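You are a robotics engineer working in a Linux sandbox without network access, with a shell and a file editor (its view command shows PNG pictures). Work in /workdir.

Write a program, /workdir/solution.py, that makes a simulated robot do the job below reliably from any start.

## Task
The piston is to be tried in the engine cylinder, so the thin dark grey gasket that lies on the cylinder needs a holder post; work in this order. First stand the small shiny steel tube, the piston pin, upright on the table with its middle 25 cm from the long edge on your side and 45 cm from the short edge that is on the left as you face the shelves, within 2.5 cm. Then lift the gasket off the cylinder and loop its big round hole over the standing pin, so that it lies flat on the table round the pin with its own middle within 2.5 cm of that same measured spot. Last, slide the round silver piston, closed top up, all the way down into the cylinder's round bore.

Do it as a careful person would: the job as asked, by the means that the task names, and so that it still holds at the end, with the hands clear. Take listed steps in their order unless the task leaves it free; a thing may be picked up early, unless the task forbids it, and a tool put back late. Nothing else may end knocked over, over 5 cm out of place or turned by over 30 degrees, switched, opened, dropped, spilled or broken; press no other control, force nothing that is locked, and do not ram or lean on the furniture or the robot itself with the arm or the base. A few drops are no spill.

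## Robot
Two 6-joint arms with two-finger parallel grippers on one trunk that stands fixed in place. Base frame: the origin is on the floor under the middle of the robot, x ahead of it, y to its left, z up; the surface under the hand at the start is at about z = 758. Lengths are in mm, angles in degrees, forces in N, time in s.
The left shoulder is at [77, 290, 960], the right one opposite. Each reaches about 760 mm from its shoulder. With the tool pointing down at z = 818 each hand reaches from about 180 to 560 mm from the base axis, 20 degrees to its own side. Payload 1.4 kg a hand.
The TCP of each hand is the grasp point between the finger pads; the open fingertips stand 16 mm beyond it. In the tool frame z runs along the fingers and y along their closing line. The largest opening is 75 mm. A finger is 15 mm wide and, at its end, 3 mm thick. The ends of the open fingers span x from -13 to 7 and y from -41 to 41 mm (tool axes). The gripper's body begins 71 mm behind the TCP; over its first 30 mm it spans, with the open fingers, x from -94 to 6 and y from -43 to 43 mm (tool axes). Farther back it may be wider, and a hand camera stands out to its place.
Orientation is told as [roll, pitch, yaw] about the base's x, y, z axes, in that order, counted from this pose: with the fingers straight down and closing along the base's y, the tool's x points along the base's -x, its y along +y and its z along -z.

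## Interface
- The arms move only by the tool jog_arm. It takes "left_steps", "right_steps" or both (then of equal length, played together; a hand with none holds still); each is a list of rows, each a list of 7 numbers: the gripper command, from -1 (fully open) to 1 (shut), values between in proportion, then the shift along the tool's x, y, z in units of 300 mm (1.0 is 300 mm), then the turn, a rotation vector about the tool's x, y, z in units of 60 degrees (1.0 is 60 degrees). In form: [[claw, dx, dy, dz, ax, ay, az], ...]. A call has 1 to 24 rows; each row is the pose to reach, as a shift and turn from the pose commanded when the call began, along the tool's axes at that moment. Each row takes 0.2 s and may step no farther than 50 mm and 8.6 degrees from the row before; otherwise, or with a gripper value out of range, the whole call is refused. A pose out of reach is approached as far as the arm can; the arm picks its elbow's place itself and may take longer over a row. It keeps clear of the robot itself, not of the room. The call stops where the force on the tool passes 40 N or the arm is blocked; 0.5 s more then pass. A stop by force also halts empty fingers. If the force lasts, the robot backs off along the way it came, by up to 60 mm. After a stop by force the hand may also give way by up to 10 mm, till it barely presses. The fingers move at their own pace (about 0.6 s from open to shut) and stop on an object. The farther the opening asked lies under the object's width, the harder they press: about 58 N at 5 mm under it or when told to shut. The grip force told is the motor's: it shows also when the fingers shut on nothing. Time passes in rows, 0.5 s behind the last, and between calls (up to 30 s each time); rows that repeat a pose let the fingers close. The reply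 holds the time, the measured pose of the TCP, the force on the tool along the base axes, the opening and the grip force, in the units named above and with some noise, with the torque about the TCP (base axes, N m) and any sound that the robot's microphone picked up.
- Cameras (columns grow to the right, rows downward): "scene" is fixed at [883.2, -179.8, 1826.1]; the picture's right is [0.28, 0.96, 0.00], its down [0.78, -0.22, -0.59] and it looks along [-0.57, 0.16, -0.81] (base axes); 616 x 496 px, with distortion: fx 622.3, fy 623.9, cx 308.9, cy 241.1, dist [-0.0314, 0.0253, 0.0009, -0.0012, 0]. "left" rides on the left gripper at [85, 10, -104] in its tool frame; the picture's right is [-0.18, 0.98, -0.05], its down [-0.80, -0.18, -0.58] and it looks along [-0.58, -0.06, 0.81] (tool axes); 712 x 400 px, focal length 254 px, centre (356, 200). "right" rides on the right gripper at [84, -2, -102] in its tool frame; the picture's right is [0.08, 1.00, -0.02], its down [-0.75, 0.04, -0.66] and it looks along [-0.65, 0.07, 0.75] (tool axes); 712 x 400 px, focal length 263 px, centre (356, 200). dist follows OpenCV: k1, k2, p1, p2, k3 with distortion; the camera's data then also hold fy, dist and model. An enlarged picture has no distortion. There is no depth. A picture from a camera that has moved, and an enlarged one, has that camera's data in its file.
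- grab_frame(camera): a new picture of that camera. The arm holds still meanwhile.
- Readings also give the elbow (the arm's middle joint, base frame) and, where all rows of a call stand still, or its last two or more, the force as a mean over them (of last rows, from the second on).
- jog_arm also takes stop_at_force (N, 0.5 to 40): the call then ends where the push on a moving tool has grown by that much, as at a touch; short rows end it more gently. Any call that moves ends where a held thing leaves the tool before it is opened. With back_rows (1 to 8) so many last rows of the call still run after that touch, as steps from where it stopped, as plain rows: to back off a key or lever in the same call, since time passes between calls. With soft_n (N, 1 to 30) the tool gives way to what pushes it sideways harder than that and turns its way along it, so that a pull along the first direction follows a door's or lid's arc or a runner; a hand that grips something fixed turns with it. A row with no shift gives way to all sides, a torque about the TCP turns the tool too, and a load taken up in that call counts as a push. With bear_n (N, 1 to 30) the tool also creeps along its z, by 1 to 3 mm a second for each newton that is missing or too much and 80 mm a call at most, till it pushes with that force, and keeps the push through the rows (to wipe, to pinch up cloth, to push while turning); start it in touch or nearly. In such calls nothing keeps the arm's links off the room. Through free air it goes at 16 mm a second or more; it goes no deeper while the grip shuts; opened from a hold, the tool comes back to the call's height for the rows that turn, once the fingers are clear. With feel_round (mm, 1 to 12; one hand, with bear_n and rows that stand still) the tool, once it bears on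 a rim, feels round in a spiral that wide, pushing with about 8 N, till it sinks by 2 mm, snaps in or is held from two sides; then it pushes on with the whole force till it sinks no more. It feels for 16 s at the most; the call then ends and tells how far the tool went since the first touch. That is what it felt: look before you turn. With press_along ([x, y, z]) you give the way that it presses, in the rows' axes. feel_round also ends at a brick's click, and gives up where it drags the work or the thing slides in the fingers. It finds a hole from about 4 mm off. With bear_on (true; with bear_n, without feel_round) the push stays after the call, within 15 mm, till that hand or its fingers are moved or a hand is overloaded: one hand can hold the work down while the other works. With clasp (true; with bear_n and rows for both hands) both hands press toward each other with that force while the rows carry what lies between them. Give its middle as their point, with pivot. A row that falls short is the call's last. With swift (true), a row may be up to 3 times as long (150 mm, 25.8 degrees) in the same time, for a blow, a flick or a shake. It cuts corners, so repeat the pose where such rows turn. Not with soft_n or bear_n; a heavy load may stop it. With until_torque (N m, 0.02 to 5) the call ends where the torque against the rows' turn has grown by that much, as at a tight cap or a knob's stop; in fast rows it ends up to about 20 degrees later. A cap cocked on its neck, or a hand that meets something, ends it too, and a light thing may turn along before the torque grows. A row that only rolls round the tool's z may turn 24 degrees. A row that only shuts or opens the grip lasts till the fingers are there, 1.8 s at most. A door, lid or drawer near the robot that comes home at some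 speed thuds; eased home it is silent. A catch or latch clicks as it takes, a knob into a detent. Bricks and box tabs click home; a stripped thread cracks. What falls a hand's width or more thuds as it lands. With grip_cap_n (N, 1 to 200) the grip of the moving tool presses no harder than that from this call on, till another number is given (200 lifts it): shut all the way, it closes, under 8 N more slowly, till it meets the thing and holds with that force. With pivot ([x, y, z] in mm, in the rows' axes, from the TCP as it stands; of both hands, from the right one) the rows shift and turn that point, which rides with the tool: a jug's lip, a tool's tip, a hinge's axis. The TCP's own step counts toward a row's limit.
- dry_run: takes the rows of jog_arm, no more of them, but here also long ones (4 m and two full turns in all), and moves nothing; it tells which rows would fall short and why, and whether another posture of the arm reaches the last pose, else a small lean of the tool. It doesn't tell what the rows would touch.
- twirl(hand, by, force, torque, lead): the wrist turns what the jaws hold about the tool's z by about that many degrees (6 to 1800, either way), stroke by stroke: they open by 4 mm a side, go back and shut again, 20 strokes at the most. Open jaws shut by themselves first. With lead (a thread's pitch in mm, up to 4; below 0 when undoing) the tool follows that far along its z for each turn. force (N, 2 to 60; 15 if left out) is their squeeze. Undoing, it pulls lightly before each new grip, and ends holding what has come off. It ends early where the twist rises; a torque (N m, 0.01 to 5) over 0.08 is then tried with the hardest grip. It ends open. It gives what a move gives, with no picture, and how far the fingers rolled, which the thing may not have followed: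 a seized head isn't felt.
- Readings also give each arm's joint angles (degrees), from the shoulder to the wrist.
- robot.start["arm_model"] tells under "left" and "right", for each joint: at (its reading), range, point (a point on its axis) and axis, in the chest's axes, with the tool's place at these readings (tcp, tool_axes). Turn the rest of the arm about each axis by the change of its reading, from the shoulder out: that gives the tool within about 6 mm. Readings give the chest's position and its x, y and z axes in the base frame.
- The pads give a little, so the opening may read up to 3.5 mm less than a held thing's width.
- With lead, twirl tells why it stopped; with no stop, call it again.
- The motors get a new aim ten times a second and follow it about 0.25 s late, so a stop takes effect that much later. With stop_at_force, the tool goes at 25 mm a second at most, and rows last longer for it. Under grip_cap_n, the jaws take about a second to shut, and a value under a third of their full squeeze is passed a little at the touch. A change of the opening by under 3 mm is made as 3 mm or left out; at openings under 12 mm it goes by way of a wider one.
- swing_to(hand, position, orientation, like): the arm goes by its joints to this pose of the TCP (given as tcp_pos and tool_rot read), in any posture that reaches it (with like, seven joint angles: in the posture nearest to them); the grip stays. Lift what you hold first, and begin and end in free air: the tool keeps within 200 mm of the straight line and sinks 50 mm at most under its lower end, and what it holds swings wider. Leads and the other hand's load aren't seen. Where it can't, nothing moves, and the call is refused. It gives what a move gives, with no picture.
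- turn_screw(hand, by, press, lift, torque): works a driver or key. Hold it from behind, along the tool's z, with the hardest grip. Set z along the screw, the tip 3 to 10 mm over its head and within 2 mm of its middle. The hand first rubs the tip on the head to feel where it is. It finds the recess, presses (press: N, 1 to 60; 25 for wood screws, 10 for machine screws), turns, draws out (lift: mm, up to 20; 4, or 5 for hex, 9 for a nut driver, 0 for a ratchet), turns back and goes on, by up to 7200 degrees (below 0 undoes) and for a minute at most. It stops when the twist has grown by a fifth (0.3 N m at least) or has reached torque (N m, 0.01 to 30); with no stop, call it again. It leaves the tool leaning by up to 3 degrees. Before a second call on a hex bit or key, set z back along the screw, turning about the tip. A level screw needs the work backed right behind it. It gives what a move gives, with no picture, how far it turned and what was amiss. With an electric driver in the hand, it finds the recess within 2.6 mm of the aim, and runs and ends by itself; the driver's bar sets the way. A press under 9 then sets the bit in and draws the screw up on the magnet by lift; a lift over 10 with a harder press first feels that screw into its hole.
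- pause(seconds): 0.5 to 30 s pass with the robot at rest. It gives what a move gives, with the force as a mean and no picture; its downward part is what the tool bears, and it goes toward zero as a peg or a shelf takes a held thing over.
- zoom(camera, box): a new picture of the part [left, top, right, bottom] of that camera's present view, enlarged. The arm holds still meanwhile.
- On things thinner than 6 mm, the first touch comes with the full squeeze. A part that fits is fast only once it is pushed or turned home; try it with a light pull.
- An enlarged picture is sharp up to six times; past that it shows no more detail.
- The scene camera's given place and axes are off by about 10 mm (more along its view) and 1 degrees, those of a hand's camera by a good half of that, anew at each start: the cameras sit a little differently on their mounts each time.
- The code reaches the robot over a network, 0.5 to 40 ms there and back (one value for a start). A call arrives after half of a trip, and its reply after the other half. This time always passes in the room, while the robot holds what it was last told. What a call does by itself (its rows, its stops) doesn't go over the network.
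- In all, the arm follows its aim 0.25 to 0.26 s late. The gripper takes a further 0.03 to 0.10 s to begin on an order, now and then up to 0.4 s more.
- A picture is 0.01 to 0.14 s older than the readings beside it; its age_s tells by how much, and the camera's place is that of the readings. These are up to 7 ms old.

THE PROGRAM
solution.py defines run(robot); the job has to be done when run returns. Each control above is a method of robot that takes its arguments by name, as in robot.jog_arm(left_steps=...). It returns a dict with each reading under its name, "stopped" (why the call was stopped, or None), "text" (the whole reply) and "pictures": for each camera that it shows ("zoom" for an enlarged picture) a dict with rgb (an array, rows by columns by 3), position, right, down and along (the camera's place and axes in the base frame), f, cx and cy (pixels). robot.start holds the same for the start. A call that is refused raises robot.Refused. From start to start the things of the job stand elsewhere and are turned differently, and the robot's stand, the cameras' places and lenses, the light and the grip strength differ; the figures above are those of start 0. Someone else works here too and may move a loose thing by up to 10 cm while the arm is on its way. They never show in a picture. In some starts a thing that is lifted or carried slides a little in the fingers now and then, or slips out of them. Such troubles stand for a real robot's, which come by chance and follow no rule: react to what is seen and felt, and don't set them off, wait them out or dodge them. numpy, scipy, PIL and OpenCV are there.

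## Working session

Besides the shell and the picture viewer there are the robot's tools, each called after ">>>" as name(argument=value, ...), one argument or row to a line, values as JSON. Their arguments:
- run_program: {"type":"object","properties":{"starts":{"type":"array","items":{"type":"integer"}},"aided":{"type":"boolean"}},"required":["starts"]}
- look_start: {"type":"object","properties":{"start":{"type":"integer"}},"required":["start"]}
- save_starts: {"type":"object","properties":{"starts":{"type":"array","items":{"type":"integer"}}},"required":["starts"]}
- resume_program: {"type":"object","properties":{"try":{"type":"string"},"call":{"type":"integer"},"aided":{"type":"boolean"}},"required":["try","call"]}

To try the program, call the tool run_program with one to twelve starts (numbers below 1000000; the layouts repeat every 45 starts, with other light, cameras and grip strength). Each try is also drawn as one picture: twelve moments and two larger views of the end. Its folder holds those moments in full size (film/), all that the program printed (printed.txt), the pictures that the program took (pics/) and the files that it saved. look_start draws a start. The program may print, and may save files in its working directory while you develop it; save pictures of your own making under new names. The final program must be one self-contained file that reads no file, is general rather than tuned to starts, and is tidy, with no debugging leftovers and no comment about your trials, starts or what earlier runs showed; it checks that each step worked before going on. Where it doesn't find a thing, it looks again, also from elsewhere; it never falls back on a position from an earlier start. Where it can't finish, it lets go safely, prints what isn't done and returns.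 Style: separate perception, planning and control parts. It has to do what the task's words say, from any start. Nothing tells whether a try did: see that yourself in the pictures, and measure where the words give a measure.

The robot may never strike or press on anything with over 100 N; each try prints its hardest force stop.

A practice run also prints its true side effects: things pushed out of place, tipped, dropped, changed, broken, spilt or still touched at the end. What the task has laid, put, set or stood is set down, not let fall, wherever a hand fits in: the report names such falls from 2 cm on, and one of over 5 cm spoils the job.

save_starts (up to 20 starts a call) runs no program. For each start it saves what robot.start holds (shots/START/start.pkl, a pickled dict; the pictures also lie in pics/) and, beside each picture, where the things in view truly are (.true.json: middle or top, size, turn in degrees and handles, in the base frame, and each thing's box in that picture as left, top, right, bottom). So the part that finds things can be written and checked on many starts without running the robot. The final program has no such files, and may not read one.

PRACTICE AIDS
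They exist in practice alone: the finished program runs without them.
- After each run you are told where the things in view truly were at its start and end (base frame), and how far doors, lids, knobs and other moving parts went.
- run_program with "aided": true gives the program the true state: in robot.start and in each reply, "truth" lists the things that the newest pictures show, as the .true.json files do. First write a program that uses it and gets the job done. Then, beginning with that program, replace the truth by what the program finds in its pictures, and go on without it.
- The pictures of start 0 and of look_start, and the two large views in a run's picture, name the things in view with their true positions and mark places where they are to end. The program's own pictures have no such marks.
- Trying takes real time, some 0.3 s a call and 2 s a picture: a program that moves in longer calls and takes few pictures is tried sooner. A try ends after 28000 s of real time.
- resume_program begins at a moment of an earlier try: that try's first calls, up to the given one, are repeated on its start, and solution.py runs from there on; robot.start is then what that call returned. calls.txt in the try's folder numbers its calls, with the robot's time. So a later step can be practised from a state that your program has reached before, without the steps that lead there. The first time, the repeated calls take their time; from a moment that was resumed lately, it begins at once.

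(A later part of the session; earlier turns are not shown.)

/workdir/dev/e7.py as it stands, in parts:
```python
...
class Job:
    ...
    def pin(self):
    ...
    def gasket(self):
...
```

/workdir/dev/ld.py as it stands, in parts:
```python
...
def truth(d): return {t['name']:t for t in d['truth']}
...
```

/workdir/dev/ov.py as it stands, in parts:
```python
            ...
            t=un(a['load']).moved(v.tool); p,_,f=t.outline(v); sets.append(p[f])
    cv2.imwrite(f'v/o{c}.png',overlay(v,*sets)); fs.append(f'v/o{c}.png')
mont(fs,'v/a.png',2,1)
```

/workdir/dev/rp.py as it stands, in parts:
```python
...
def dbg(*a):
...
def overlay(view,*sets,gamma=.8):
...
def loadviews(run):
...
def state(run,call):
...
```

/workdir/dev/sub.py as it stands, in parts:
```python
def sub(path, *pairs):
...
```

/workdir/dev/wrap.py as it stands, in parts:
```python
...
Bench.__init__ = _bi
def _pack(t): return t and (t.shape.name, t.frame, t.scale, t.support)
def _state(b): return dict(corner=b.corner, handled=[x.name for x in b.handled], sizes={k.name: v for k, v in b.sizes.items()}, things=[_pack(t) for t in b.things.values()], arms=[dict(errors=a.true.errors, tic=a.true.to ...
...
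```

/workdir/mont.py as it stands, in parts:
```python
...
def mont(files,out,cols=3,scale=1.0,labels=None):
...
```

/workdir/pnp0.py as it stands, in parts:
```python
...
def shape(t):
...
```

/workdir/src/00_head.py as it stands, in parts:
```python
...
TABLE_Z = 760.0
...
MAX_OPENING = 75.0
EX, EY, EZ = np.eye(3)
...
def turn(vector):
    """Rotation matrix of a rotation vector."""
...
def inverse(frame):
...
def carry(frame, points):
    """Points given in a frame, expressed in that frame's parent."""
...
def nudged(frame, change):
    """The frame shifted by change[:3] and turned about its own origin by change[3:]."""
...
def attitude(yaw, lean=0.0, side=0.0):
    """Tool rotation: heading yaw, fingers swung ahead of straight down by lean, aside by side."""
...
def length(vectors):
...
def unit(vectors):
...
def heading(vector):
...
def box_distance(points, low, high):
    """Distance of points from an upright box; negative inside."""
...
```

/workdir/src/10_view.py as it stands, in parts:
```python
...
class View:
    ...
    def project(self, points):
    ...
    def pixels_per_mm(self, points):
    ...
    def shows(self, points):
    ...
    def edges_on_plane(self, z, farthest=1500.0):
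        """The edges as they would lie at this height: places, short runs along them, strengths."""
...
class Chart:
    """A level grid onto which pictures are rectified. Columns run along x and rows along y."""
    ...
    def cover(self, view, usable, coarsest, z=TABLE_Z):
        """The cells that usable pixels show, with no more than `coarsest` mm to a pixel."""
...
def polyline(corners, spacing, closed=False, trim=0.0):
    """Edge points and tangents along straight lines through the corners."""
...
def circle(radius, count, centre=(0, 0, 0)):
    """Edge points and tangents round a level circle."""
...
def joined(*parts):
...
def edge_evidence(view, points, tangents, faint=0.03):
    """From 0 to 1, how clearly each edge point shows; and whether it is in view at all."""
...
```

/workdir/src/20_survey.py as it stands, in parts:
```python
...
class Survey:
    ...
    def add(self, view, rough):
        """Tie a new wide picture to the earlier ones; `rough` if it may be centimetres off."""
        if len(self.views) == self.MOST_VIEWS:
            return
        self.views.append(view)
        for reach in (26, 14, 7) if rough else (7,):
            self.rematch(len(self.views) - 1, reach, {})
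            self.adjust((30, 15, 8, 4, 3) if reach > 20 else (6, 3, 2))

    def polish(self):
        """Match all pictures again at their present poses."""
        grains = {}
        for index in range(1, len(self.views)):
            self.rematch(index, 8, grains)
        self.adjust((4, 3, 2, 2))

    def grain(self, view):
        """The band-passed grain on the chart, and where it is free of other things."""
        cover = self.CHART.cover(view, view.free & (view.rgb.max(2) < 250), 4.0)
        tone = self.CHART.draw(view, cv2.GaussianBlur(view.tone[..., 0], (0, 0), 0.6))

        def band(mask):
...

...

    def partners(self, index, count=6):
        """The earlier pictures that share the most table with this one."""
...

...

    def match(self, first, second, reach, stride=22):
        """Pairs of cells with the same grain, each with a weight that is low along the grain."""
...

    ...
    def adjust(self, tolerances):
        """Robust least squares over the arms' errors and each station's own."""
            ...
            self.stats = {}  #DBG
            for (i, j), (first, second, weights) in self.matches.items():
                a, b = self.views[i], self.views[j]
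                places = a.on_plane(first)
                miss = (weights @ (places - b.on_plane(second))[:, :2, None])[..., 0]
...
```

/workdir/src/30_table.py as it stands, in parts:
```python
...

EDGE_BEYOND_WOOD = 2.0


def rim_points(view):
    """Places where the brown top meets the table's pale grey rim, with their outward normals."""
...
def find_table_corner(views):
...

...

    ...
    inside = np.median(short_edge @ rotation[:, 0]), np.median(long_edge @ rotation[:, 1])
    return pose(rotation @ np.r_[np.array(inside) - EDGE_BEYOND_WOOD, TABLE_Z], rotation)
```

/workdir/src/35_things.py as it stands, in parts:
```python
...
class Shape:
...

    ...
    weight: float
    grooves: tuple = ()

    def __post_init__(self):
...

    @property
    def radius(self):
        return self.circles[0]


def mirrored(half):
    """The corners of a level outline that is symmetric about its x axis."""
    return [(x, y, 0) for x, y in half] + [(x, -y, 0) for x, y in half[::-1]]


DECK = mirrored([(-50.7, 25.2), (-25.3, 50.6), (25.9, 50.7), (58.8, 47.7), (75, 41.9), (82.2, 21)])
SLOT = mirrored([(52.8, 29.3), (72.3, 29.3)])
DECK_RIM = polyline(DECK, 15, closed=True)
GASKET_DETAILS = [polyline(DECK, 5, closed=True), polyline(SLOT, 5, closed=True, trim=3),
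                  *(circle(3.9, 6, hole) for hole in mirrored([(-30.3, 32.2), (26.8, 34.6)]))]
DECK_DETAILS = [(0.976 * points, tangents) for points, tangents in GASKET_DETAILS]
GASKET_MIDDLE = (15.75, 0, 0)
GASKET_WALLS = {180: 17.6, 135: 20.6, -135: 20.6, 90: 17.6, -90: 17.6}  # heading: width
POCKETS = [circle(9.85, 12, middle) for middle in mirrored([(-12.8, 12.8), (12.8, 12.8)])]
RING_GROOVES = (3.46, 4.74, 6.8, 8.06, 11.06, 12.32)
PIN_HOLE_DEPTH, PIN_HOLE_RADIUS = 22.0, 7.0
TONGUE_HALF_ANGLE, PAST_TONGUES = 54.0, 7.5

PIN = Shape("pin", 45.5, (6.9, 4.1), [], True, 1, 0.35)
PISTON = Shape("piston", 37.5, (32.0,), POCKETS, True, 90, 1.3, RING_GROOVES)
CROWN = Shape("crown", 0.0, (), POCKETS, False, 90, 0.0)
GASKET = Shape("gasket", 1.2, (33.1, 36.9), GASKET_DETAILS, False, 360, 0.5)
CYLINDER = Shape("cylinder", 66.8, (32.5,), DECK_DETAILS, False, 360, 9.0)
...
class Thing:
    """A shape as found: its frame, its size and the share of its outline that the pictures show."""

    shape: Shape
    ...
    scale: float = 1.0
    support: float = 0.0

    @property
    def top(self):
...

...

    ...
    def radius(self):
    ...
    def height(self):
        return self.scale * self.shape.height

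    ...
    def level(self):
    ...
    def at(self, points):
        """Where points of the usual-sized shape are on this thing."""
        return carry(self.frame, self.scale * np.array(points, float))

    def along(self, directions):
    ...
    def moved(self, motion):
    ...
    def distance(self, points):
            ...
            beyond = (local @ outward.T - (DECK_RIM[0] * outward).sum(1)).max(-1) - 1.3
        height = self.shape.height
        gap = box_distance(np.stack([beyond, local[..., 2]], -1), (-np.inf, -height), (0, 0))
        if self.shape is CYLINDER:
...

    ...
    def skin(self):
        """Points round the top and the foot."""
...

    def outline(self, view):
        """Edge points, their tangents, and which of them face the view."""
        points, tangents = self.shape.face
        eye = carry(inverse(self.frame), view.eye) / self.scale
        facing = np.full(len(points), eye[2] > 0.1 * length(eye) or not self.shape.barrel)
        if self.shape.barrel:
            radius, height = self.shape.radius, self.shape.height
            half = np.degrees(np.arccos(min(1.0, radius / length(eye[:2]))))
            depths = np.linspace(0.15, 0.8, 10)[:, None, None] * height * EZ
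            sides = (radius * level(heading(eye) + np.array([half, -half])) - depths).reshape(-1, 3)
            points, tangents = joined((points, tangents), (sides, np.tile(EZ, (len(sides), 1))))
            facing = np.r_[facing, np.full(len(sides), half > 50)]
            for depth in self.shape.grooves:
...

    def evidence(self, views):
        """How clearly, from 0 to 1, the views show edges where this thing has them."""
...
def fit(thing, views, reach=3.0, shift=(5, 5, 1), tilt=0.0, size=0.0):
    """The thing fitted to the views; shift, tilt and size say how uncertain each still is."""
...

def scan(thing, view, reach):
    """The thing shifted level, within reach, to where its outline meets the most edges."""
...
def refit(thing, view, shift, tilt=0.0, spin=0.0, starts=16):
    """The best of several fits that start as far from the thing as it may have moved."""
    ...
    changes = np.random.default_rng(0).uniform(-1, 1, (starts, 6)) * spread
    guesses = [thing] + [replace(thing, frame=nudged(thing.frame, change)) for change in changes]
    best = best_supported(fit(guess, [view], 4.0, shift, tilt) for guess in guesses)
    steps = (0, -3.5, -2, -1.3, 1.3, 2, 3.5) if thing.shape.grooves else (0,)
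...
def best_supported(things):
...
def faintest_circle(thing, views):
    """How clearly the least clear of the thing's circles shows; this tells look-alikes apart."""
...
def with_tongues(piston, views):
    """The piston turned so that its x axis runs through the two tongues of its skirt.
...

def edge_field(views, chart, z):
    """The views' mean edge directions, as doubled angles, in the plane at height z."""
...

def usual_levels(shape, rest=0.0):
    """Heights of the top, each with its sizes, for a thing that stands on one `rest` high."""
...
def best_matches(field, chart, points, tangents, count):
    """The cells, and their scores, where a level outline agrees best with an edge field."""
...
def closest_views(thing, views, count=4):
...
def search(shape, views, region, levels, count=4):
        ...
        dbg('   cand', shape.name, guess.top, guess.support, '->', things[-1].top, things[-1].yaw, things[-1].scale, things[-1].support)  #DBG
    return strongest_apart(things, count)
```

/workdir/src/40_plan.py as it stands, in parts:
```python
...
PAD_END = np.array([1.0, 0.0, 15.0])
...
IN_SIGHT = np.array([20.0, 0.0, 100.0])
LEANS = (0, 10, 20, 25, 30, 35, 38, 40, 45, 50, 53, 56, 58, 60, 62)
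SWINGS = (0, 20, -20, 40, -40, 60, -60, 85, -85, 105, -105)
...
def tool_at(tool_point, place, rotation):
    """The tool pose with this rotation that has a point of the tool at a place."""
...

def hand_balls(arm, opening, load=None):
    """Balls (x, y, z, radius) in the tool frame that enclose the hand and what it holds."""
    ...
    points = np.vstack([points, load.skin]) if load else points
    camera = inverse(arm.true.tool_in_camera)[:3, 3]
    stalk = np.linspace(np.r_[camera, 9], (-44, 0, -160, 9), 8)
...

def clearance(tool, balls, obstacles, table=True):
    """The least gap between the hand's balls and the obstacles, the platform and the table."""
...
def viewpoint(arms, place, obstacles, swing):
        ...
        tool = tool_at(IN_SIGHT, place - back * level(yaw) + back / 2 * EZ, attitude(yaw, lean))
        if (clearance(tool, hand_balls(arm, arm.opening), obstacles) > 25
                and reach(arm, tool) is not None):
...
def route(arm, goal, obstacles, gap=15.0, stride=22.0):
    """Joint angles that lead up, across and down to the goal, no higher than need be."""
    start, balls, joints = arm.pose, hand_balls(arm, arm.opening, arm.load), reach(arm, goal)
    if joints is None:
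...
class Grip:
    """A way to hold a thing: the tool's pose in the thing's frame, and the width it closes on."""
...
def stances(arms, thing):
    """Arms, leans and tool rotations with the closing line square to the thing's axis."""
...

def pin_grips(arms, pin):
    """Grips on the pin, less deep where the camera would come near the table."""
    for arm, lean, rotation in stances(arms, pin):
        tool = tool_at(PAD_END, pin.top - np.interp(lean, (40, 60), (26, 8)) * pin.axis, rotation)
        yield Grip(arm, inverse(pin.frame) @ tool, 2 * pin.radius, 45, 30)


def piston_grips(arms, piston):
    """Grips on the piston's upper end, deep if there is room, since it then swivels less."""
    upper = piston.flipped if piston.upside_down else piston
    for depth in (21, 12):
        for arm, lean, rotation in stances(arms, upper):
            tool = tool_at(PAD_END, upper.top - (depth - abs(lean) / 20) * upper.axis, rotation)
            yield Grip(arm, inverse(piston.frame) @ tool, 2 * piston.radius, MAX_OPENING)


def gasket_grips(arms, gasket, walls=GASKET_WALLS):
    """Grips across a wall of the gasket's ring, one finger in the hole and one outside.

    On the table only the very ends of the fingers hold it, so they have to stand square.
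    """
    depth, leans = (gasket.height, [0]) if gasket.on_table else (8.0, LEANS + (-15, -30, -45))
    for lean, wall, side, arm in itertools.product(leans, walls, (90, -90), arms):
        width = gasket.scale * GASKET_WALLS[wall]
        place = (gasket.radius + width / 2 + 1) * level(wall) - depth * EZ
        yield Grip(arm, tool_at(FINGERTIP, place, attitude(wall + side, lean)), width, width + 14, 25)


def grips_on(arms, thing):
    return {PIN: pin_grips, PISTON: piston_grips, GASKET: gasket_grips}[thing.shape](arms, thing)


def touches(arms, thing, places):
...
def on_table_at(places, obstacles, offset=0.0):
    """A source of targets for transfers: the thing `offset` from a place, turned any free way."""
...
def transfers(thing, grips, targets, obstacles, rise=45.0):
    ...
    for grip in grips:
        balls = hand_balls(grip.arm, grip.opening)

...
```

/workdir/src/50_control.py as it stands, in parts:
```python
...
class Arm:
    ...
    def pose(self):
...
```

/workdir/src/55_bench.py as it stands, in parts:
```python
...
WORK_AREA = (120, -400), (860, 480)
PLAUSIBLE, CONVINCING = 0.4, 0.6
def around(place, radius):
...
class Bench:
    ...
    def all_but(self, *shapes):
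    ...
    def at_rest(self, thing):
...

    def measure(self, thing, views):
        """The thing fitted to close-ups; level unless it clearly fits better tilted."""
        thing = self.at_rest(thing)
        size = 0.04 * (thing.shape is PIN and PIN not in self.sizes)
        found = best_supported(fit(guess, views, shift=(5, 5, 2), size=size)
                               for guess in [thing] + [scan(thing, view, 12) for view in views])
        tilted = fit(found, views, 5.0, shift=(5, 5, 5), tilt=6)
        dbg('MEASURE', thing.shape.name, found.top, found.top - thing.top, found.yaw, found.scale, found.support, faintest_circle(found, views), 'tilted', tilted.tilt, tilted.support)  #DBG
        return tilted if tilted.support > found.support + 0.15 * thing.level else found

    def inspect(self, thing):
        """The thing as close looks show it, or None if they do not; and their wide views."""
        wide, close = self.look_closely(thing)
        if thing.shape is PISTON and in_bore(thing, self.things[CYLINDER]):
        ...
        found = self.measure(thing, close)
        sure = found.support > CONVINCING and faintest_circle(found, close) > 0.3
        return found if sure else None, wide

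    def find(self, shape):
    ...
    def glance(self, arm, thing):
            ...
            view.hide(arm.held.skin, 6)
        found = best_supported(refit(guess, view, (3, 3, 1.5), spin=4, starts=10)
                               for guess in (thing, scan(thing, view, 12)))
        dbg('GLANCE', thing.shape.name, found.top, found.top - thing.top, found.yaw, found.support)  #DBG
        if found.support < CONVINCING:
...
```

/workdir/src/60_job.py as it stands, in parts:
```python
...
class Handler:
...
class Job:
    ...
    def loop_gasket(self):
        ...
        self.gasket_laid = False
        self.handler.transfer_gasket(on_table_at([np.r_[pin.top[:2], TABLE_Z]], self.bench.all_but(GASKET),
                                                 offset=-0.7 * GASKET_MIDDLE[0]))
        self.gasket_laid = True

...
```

View /workdir/v/a.png

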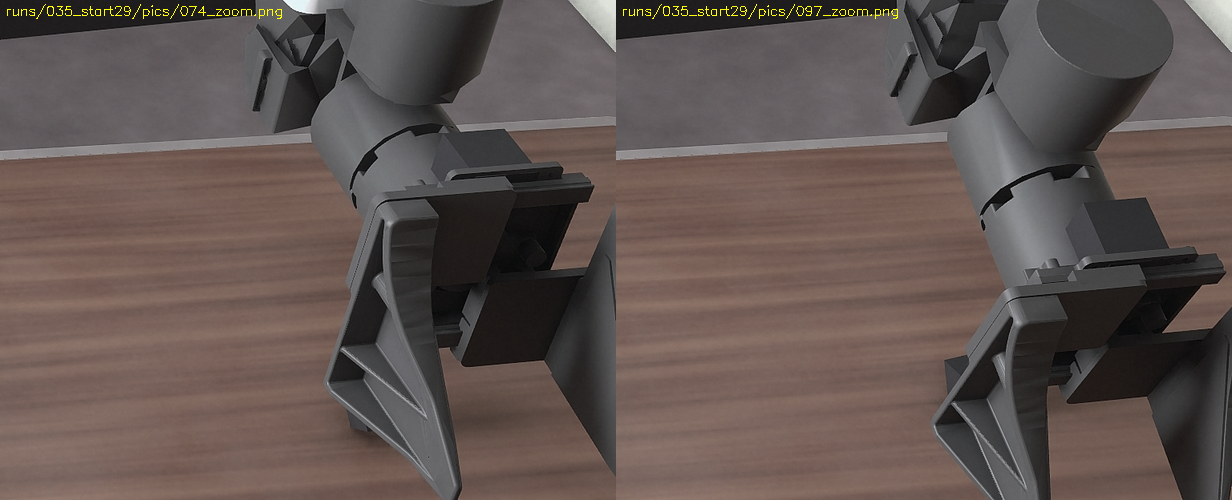

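```bash
cd /workdir && rm -rf src_old5 && cp -r src src_old5 && cat > dev/t.py <<'EOF'
exec(open('/workdir/dev/sub.py').read())
sub('20_survey.py',
(('        if len(self.views) == self.MOST_VIEWS:','    def grain'),'''        if len(self.views) == self.MOST_VIEWS:
            self.forget_matches(self.views.pop(self.MOST_VIEWS // 2))
        self.views.append(view)
        for reach in (26, 14, 7) if rough else (7,):
            self.forget_matches(view)
            self.match_with_earlier(view, reach, {})
            self.adjust((30, 15, 8, 4, 3) if reach > 20 else (6, 3, 2))

    def polish(self):
        """Match all pictures again at their present poses."""
        self.matches, grains = {}, {}
        for view in self.views[1:]:
            self.match_with_earlier(view, 8, grains)
        self.adjust((4, 3, 2, 2))

    def forget_matches(self, view):
        self.matches = {pair: found for pair, found in self.matches.items() if view not in pair}

'''),
(('    def partners','    def match(self'),'''    def partners(self, view, count=6):
        """The earlier pictures that share the most table with this one."""
        columns, rows = (np.arange(0, n, 24) for n in self.CHART.size)
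        places = self.CHART.places(np.dstack(np.meshgrid(columns, rows)))

        def near(other):
            return other.shows(places) & (length(places - other.eye) < 2 * other.lens[0, 0])

        own, earlier = near(view), self.views[:self.views.index(view)]
        return sorted(earlier, key=lambda other: -(own & near(other)).sum())[:count]

    def match_with_earlier(self, view, reach, grains):
        for other in self.partners(view):
            for key in {view, other} - set(grains):
                grains[key] = self.grain(key)
            found = self.match(grains[other], grains[view], reach)
            if len(found) >= 5:
                first, second, weights = map(np.array, zip(*found))
                self.matches[other, view] = (other.project(self.CHART.places(first)),
                                             view.project(self.CHART.places(second)), weights)

'''),
('''            for (i, j), (first, second, weights) in self.matches.items():
                a, b = self.views[i], self.views[j]
''','''            for (a, b), (first, second, weights) in self.matches.items():
                i, j = self.views.index(a), self.views.index(b)
'''),
)
sub('30_table.py',('EDGE_BEYOND_WOOD = 2.0\n\n\n',''),('np.r_[np.array(inside) - EDGE_BEYOND_WOOD, TABLE_Z]','np.r_[inside, TABLE_Z]'))
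sub('35_things.py',
('''    """A shape as found: its frame, its size and the share of its outline that the pictures show."""
''','''    """A shape as found. Support is the share of its outline that the pictures show.

    Scale is its size against the usual one, and stretch a further factor on its height alone.
    """
'''),
('''    support: float = 0.0
''','''    support: float = 0.0
    stretch: float = 1.0
'''),
('return self.scale * self.shape.height','return self.scale * self.stretch * self.shape.height'),
('''        return carry(self.frame, self.scale * np.array(points, float))
''','''        return carry(self.frame, self.scale * np.multiply(points, (1, 1, self.stretch)))

    def spun(self, angle):
        return replace(self, frame=self.frame @ pose(rotation=turn(angle * EZ)))
'''),
('''        height = self.shape.height
        gap =''','''        height = self.height / self.scale
        gap ='''),
(('    def outline(self, view):','    def evidence'),'''    def outline(self, view):
        """Edge points, their tangents, and which of them face the view."""
        eye = carry(inverse(self.frame), view.eye) / self.scale
        shown = eye[2] > 0.1 * length(eye) or not self.shape.barrel
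        parts = [(*self.shape.face, np.full(len(self.shape.face[0]), shown))]
        if self.shape.barrel:
            parts += self.shape.flanks(eye, view.pixels_per_mm(self.top))
            parts += self.shape.underside(eye) if self.axis[2] < 0.5 else []
        points, tangents, facing = joined(*parts)
        return self.at(points), self.along(tangents), facing

'''),
('''    def radius(self):
        return self.circles[0]
''','''    def radius(self):
        return self.circles[0]

    def ring(self, depth, eye):
        """Edge points and tangents round a barrel, and how squarely each faces the eye."""
        points, tangents = circle(self.radius, 36, -depth * EZ)
        return points, tangents, (unit(eye - points) * points)[:, :2].sum(1) / self.radius

    def flanks(self, eye, pixels_per_mm):
        """Parts of a barrel's outline: its sides, and its grooves where they can be told apart."""
        half = np.degrees(np.arccos(min(1.0, self.radius / length(eye[:2]))))
        depths = np.linspace(0.15, 0.8, 10)[:, None, None] * self.height * EZ
        sides = self.radius * level(heading(eye) + np.array([half, -half])) - depths
        rings = [self.ring(depth, eye) for depth in self.grooves]
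        return ([(sides.reshape(20, 3), np.tile(EZ, (20, 1)), np.full(20, half > 50))]
                + [(points, runs, square * pixels_per_mm > 1.5) for points, runs, square in rings])

    def underside(self, eye):
        """Parts of a barrel's outline that show only when it has fallen over."""
        top, foot = self.ring(0, eye), self.ring(self.height, eye)
        from_above, from_below = np.array([eye[2], -self.height - eye[2]]) > 0.1 * length(eye)
        between_tongues = np.abs(foot[0][:, :1]) < self.radius * np.cos(np.radians(TONGUE_ANGLE))
        hem = foot[0] + self.tongues * between_tongues * EZ
        return [(*top[:2], (top[2] > 0.1) & ~from_above), (hem, foot[1], (foot[2] > 0.1) | from_below),
                (hem * [self.hollow, self.hollow, 1], foot[1], np.full(36, from_below))]
'''),
('''    grooves: tuple = ()
''','''    hollow: float = 0.0
    grooves: tuple = ()
    tongues: float = 0.0
'''),
('TONGUE_HALF_ANGLE, PAST_TONGUES = 54.0, 7.5','TONGUE_ANGLE, PAST_TONGUES = 54.0, 7.5'),
('True, 1, 0.35)','True, 1, 0.35, 0.6)'),
('90, 1.3, RING_GROOVES)','90, 1.3, 0.9, RING_GROOVES, 6.0)'),
('''    guesses = [thing] + [replace(thing, frame=nudged(thing.frame, change)) for change in changes]
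''','''    guesses = [thing, scan(thing, view, 15)]
    guesses += [replace(guess, frame=nudged(guess.frame, change))
                for guess, change in zip(guesses * starts, changes)]
'''),
(('def edge_field','def usual_levels'),'''def edge_field(views, chart, z, radius=0.0):
    """The views' mean edge directions, as doubled angles, in the plane at height z.

    With a radius, each edge is taken for one side of a lying barrel and counts for its axis.
    """
    field, seen = np.zeros((*chart.size[::-1], 2), np.float32), np.float32(2)
    for view in views:
        places, runs, strength = view.edges_on_plane(z, 2.0 * view.lens[0, 0])
        rays = places - view.eye
        inward = radius * unit(np.cross(rays, runs))
        places = places + inward - rays * inward[:, 2:] / rays[:, 2:]
        cells = ((places[:, :2] - chart.low) / chart.cell).round().astype(int)
        inside = ((cells >= 0) & (cells < chart.size)).all(1)
        weight = length(runs) * strength ** 2 / (strength ** 2 + 0.04 ** 2)
        votes = weight[:, None] * level(2 * heading(runs.T))[:, :2]
        np.add.at(field, tuple(cells[inside, ::-1].T), votes[inside])
        seen = seen + np.float32(chart.cover(view, view.free, 3.0, z))
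    return cv2.GaussianBlur(field, (0, 0), 1.0) / seen[..., None]


'''),
('''    return strongest_apart(things, count)
''','''    return strongest_apart(things, count)


def lying_places(thing, views, chart, count):
    """The likeliest places of a barrel that lies on its side, each either way round."""
    z, found = TABLE_Z + thing.radius, []
    field = sum(edge_field(views, chart, z, side * thing.radius) for side in (1, -1))
    for yaw in range(0, 180, 10):
        axis = polyline([end * thing.height * level(yaw) for end in (-0.5, 0.5)], 0.5)
        found += [replace(thing, frame=pose(chart.places(cell, z), turn(yaw * EZ)), support=score)
                  for cell, score in best_matches(field, chart, *axis, count)]
    return [replace(thing, frame=middle.frame @ pose(end * thing.height / 2 * EX, turn(90 * end * EY)))
            for middle in strongest_apart(found, count) for end in (1, -1)]


def circles_in_space(view, radius, tries=60000):
    """Centres and normals of circles of this radius that pass through triples of edge points."""
    pixels, normals, strength = view.edges
    chance, random = np.clip(strength, 0, 0.08).astype(float) ** 2, np.random.default_rng(0)
    chosen = random.choice(len(pixels), (20 * tries, 3), p=chance / chance.sum())
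    widest = 3 * radius * view.lens[0, 0] / (view.eye[2] - TABLE_Z)
    apart = length(pixels[chosen] - pixels[np.roll(chosen, 1, 1)])
    chosen = chosen[(apart.max(1) < widest) & (apart.min(1) > 0.4 * apart.max(1))][:tries]
    rays = unit(view.rays(pixels))
    runs = unit(view.rays(pixels + normals[:, ::-1] * [1, -1]) - view.rays(pixels))
    rows, columns = np.triu_indices(3)
    terms = np.concatenate([(rays[:, rows] * other[:, columns] + rays[:, columns] * other[:, rows])[chosen]
                            for other in (rays, 0.1 * runs)], 1)
    cones = np.zeros((len(chosen), 3, 3))
    cones[:, rows, columns] = np.linalg.svd(terms)[2][:, -1]
    cones = cones + cones.transpose(0, 2, 1)
    values, axes = np.linalg.eigh(-cones * np.sign(np.linalg.det(cones))[:, None, None])
    real = (values[:, 0] < -1e-6) & (values[:, 1] > 1e-6)
    (low, middle, high), ahead, aside = values[real].T[..., None], axes[real, :, 0], axes[real, :, 2]
    ahead = -np.sign(ahead[:, 2:]) * ahead * np.sqrt((middle - low) / (high - low))
    aside, steep = aside * np.sqrt((high - middle) / (high - low)), np.sqrt(-high / low)
    return joined(*((view.eye + radius * (ahead * steep - side * aside / steep), -ahead - side * aside)
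                    for side in (1, -1)))


def tilted_places(thing, view, region, count=6):
    """Places, tilted any way, at which one view shows a circle like the thing's."""
    centres, normals = circles_in_space(view, thing.radius)
    near = box_distance(centres, np.r_[region[0], TABLE_Z - 10], np.r_[region[1], TABLE_Z + 140]) < 0
    near &= (normals * unit(view.eye - centres)).sum(1) > 0.3
    centres, normals = centres[near], normals[near]
    across = unit(np.cross(EZ, normals))
    axes = np.stack([across, np.cross(normals, across), normals], 1)
    points, tangents = circle(thing.radius, 32)
    scores = edge_evidence(view, centres[:, None] + points @ axes, tangents @ axes)[0].mean(1)
    best = [replace(thing, frame=pose(centres[i], axes[i].T), support=scores[i])
            for i in np.argsort(-scores)[:200]]
    return best
'''),
)
sub('40_plan.py',
('TONGUE_HALF_ANGLE','TONGUE_ANGLE'),
('56, 58, 60, 62)','56, 58, 60, 62, 63, 64, 65, 66)'),
(('    camera = inverse(arm.true.tool_in_camera)','def clearance'),'''    stalk = np.linspace((70, 0, -124, 9), (-44, 0, -160, 9), 8)
    camera = list(itertools.product((70, 90), (-8, 8), [-124], [15]))
    wrist = [(-44, 0, -140, 45), (-44, 0, -210, 55), (-115, 0, -190, 45)]
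    return np.vstack([np.c_[points, np.zeros(len(points))], stalk, camera, wrist])


'''),
('def hand_balls(arm, opening, load=None)','def hand_balls(opening, load=None)'),
('hand_balls(arm, arm.opening), obs','hand_balls(arm.opening), obs'),
('hand_balls(arm, arm.opening, arm.load)','hand_balls(arm.opening, arm.load)'),
('hand_balls(grip.arm, grip.opening)','hand_balls(grip.opening)'),
(('def pin_grips','def grips_on'),'''def pin_grips(arms, pin):
    """Grips on the pin. At the end of the reach, only the pads' ends hold its top."""
    for arm, lean, rotation in stances(arms, pin):
        depth = np.interp(lean, (40, 60, 66), (24, 8, 5))
        inset = np.interp(lean, (0, 40, 58, 64), (0, 5, 5, 0))
        tool = tool_at(PAD_END - inset * EZ, pin.top - depth * pin.axis, rotation)
        yield Grip(arm, inverse(pin.frame) @ tool, 2 * pin.radius, 45, 30)


def piston_grips(arms, piston):
    """Grips on the piston's upper end. It swivels least if they are deep and over its tongues."""
    upper = piston.flipped if piston.upside_down else piston
    for depth, over_tongues in ((21, True), (21, False), (12, True), (12, False)):
        for arm, lean, rotation in stances(arms, upper):
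            tool = tool_at(PAD_END, upper.top - (depth - abs(lean) / 20) * upper.axis, rotation)
            if (abs(rotation[:, 1] @ piston.along(EX)) > 0.85) == over_tongues:
                yield Grip(arm, inverse(piston.frame) @ tool, 2 * piston.radius, MAX_OPENING)


def gasket_grips(arms, gasket, walls=GASKET_WALLS):
    """Grips across a wall of the gasket's ring, one finger in the hole and one outside.

    On the table only the very ends of the fingers hold it, so they have to stand square.
    """
    point, leans = ((1, 0, 15), [0]) if gasket.on_table else ((-3, 0, 9), LEANS + (-15, -30, -45))
    for lean, wall, side, arm in itertools.product(leans, walls, (90, -90), arms):
        width = gasket.scale * GASKET_WALLS[wall]
        place = (gasket.radius + width / 2 - 0.5) * level(wall)
        yield Grip(arm, tool_at(point, place, attitude(wall + side, lean)), width, width + 15, 25)


'''),
)
sub('55_bench.py',
(('    def measure(self','    def inspect'),'''    def measure(self, thing, views):
        """The thing fitted to close-ups; level unless it clearly fits better tilted."""
        thing, new_pin = self.at_rest(thing), thing.shape is PIN and PIN not in self.sizes
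        guesses = [thing] + [scan(thing, view, 12) for view in views]
        found = best_supported(rated(fit(guess, views, shift=(5, 5, 2), size=0.04 * new_pin), views)
                               for guess in guesses)
        tilted = rated(fit(found, views, 5.0, shift=(5, 5, 5), tilt=6), views)
        dbg('MEASURE', thing.shape.name, found.top, found.top - thing.top, found.yaw, found.scale, found.support, faintest_circle(found, views), 'tilted', tilted.tilt, tilted.support)  #DBG
        if new_pin:
            return replace(found, stretch=(found.top[2] - TABLE_Z) / found.height)
        return tilted if tilted.support > found.support + 0.15 * thing.level else found

'''),
('''        sure = found.support > CONVINCING and faintest_circle(found, close) > 0.3
        return found if sure else None, wide
''','''        if found.support < CONVINCING or found.level and faintest_circle(found, close) < 0.3:
            return None, wide
        return with_tongues(found, close) if found.shape is PISTON and found.level else found, wide
'''),
('''        found = best_supported(refit(guess, view, (3, 3, 1.5), spin=4, starts=10)
                               for guess in (thing, scan(thing, view, 12)))
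''','''        found = refit(thing, view, (3, 3, 1.5), spin=4)
'''),
)
sub('35_things.py',
('''def scan(thing''','''def rated(thing, views):
    """The thing with the support that it has if each view may be a millimetre or two off."""
    showing = closest_views(thing, views) or views
    supports = [fit(thing, [view], 2.0, (1.5, 1.5, 1.5)).support for view in showing]
    return replace(thing, support=np.mean(supports))


def scan(thing'''))
sub('60_job.py',
('''        self.handler.transfer_gasket(on_table_at([np.r_[pin.top[:2], TABLE_Z]], self.bench.all_but(GASKET),
                                                 offset=-0.7 * GASKET_MIDDLE[0]))
''','''        place = np.r_[(pin.top + self.bench.spot)[:2] / 2, TABLE_Z]
        self.handler.transfer_gasket(on_table_at([place], self.bench.all_but(GASKET),
                                                 offset=-0.7 * GASKET_MIDDLE[0]))
'''))
p='/workdir/dev/wrap.py'; s=open(p).read()
s=s.replace("t.scale, t.support)","t.scale, t.support, t.stretch)"); open(p,'w').write(s)
EOF
python3 dev/t.py && cat > dev/t2.py <<'EOF'
exec(open('/workdir/dev/rp.py').read())
def show(ts): 
    for t in ts: print('     ',t.top,t.axis,round(t.support,2))
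V={v.call:v for v in loadviews('034_start1') if v.call in (112,115,120,122)}
g=state('034_start1',112)['T']['gasket']
for c,v in V.items():
    t0=time.time(); ts=tilted_places(g,v,around(g.top,190)); print(c,time.time()-t0); show(ts[:4])
V={v.call:v for v in loadviews('029_start10') if v.call in (228,231,234,237,466,469)}
g=state('029_start10',228)['T']['piston']
for c,v in V.items():
    t0=time.time(); ts=tilted_places(g,v,around(np.array([400,0,0]),190)); print(c,time.time()-t0); show(ts[:2])
for cs in ((228,231),(234,237),(466,469)):
    vs=[V[c] for c in cs]; t0=time.time(); ts=lying_places(g,vs,Chart(*around(np.array([400,0,0]),190),1.5),12); print(cs,time.time()-t0)
    out=[]
    for i,t in enumerate(ts):
        t=max((t.spun(a).moved(pose(d*t.axis)) for a in range(0,180,15) for d in range(-9,10,3)),key=lambda t:t.evidence(vs))
        out.append((i,fit(t,vs,4.0,(5,5,1),tilt=3)))
    for i,t in sorted(out,key=lambda p:-p[1].support)[:4]: print('   ',i,t.top,t.axis,round(t.support,2))
EOF
python3 dev/t2.py
```

```text
112 0.9002737998962402
      [ 418.1  -102.96  828.12] [-0.44 -0.76  0.47] 0.83
      [419.96 -99.04 830.13] [0.02 0.22 0.98] 0.81
      [ 412.16 -104.07  843.87] [-0.42 -0.71  0.56] 0.79
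      [ 414.02 -100.29  845.91] [-0.02  0.09  1.  ] 0.78
115 0.7658002376556396
      [361.94 -55.15 834.66] [ 0.48 -0.48  0.73] 0.83
      [363.68 -49.07 810.87] [-0.84  0.35  0.41] 0.82
      [357.74 -52.64 833.51] [-0.87  0.33  0.36] 0.8
      [361.9  -56.14 835.84] [ 0.43 -0.58  0.69] 0.76
120 0.8783271312713623
      [358.2  -25.94 827.64] [0.35 0.8  0.5 ] 0.86
      [355.93 -26.85 827.58] [-0.82  0.33  0.46] 0.83
      [355.52 -26.33 829.77] [-0.81  0.32  0.49] 0.79
      [ 427.31 -104.19  826.18] [0.07 0.01 1.  ] 0.79
122 0.7685415744781494
228 0.8774576187133789
      [386.65 120.09 785.3 ] [-0.3   0.26  0.92] 0.76
      [385.96 119.25 782.26] [-0.59  0.11  0.8 ] 0.76
231 0.8450605869293213
      [391.97 129.94 792.98] [-0.11  0.44  0.89] 0.94
      [391.94 127.74 793.46] [-0.11 -0.02  0.99] 0.92
234 0.9503118991851807
      [ 551.28 -189.36  819.78] [-0.02  0.03  1.  ] 0.88
      [ 550.88 -188.85  818.03] [-0.41  0.54 -0.74] 0.87
237 0.9934296607971191
      [395.61 122.9  771.27] [-0.1  -0.05  0.99] 0.88
      [394.14 131.18 785.83] [-0.07  0.54  0.84] 0.87
466 0.8779375553131104
      [ 538.11 -174.13  825.57] [ 0.07 -0.02  1.  ] 0.7
      [ 539.2  -166.29  815.17] [-0.1  -0.05  0.99] 0.68
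469 0.8443083763122559
      [588.24 -81.12 894.05] [ 0.23 -0.27  0.94] 0.37
      [ 542.56 -170.72  832.46] [0.39 0.6  0.7 ] 0.37
(228, 231) 0.2330009937286377
    0 [327.83 177.67 792.24] [ 0.48  0.88 -0.  ] 0.31
    4 [ 582.5  -130.77  792.39] [0.   1.   0.02] 0.28
    3 [ 579.93 -164.3   792.48] [-0.16 -0.99  0.02] 0.27
    5 [ 581.06 -166.52  792.12] [-0.06 -1.   -0.03] 0.26
(234, 237) 0.2337632179260254
    6 [328.25 174.26 792.21] [0.48 0.88 0.  ] 0.2
    22 [350.98 177.2  792.19] [0.58 0.81 0.01] 0.2
    3 [386.41 -26.49 792.12] [ 0.51 -0.86  0.01] 0.2
    9 [ 236.61 -123.36  791.99] [ 0.04 -1.   -0.01] 0.17
(466, 469) 0.21624970436096191
    8 [342.91   5.96 792.3 ] [-0.35  0.94  0.03] 0.46
    2 [375.86   1.48 792.08] [-0.24  0.97  0.01] 0.39
    4 [361.64  30.32 792.2 ] [-0.48  0.88  0.  ] 0.38
    0 [375.9    1.35 792.12] [-0.24  0.97  0.  ] 0.38
```

```bash
cd /workdir && cat > dev/t2.py <<'EOF'
exec(open('/workdir/dev/rp.py').read())
V={v.call:v for v in loadviews('029_start10') if v.call in (228,231,466,469,467,470,472,473,475,476)}
g=state('029_start10',228)['T']['piston']; print(g.scale,V[466].truth.get('piston'))
vs=[V[466],V[469],V[228]]
best=max((fit(replace(g,frame=pose((x,y,792.5),turn(yaw*EZ)@turn(90*EY))),vs,6.0,(8,8,1),tilt=1) for x in range(380,425,8) for y in range(-45,10,8) for yaw in (-70,-50,-30)),key=lambda t:t.support)
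best=max((fit(best.spun(a),vs,3.0) for a in range(0,180,10)),key=lambda t:t.evidence(vs)); print(best.top,best.axis,best.support)
pickle.dump(best.frame,open('v/lying.pkl','wb'))
fs=[]
for c in (466,469,467,470):
    p,_,f=best.outline(V[c]); cv2.imwrite(f'v/o{c}.png',overlay(V[c],p[f])); fs.append(f'v/o{c}.png')
mont(fs,'v/a.png',2,1)
EOF
python3 dev/t2.py
```

```text
1.0071184134580755 {'name': 'piston', 'centre': [398.0, -8.0, 788.0], 'size': [65.0, 65.0, 38.0], 'yaw': -64.0, 'tilt': 90, 'foot_top_z': [743.0, 833.0]}
[379.12 -28.55 792.64] [ 0.29 -0.96 -0.01] 0.2756981326023642
```

View /workdir/v/a.png

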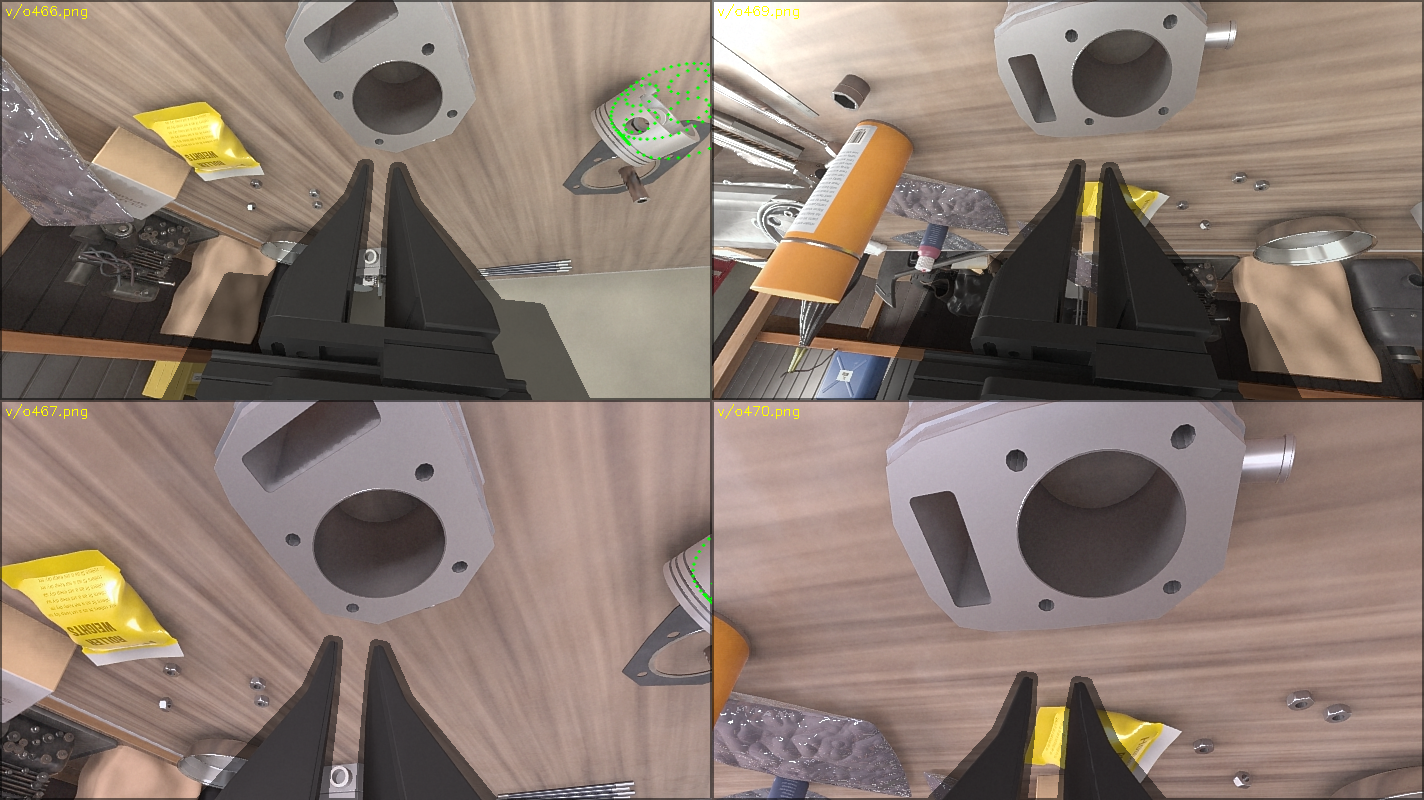

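```bash
cd /workdir && cat > dev/t2.py <<'EOF'
exec(open('/workdir/dev/rp.py').read())
V={v.call:v for v in loadviews('029_start10') if v.call in (228,231,234,237,466,469) or 484<v.call<517}
g=state('029_start10',228)['T']['piston']
vs=[V[466],V[234],V[228]]
best=max((fit(replace(g,frame=pose((x,y,792.5),turn(yaw*EZ)@turn(90*EY))),vs,6.0,(8,8,1),tilt=1) for x in range(370,405,8) for y in range(-5,35,8) for yaw in (105,120)),key=lambda t:t.support)
best=max((fit(best.spun(a),vs,3.0) for a in range(0,180,10)),key=lambda t:t.evidence(vs)); print(best.top,best.axis,best.support,best.along(EX))
tour=[v for c,v in V.items() if c>484]
near=closest_views(best,tour,5)
best=max((fit(best.spun(a),near,3.0) for a in range(0,180,10)),key=lambda t:t.evidence(near)); print(best.top,best.axis,best.support,best.along(EX))
pickle.dump(best.frame,open('v/lying.pkl','wb'))
fs=[]
for v in vs+near:
    c=v.call; p,_,f=best.outline(v); u=v.project(best.skin.mean(0)); k=3
    M=np.array([[k,0,175-k*u[0]],[0,k,175-k*u[1]]]); im=cv2.warpAffine(v.rgb[...,::-1],M,(350,350),flags=cv2.INTER_CUBIC)
    for q in v.project(p[f]): cv2.circle(im,tuple(int(x) for x in (M@np.r_[q,1]).round()),1,(0,255,0),-1)
    cv2.imwrite(f'v/o{c}.png',im); fs.append(f'v/o{c}.png')
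mont(fs,'v/a.png',4,1)
ts=lying_places(g,tour,Chart(*WORK_AREA,1.5),30)
for i,t in enumerate(ts[::2]): 
    if length(t.skin.mean(0)-best.skin.mean(0))<40: print(i,t.top,t.axis,t.support)
EOF
python3 dev/t2.py
```

```text
[370.94   5.86 792.49] [-0.52  0.86  0.  ] 0.21699751861042185 [-0.14 -0.09  0.99]
[370.03   6.5  792.57] [-0.48  0.88  0.  ] 0.2259806183241327 [ 0.82  0.45 -0.35]
```

View /workdir/v/a.png

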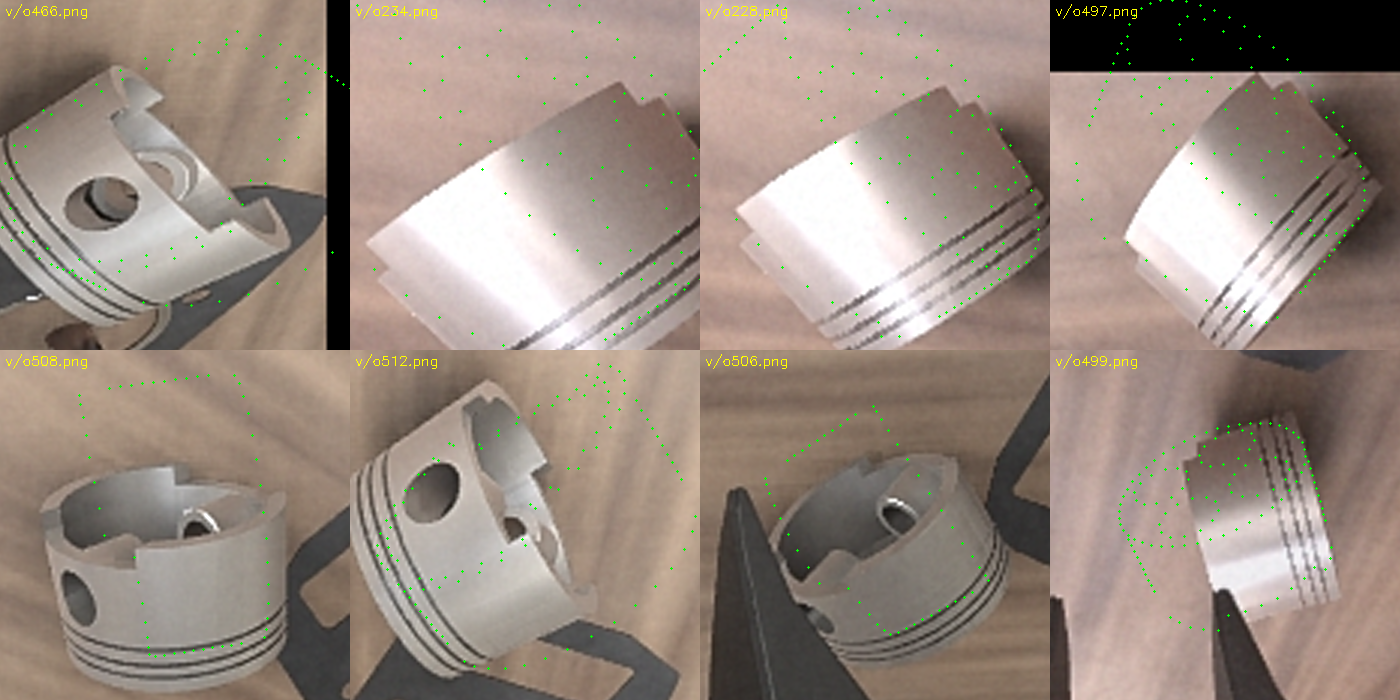

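```bash
cd /workdir && sed -i 's/for x in range(370,405,8) for y in range(-5,35,8) for yaw in (105,120)/for x in range(395,430,8) for y in range(-15,25,8) for yaw in (20,35)/' dev/t2.py && python3 dev/t2.py
```

```text
[407.74   1.58 791.43] [ 0.89  0.46 -0.  ] 0.7135517568850901 [-0.29  0.57  0.77]
[408.12   1.55 791.92] [ 0.89  0.45 -0.  ] 0.5740968611210345 [-0.22  0.45  0.87]
```

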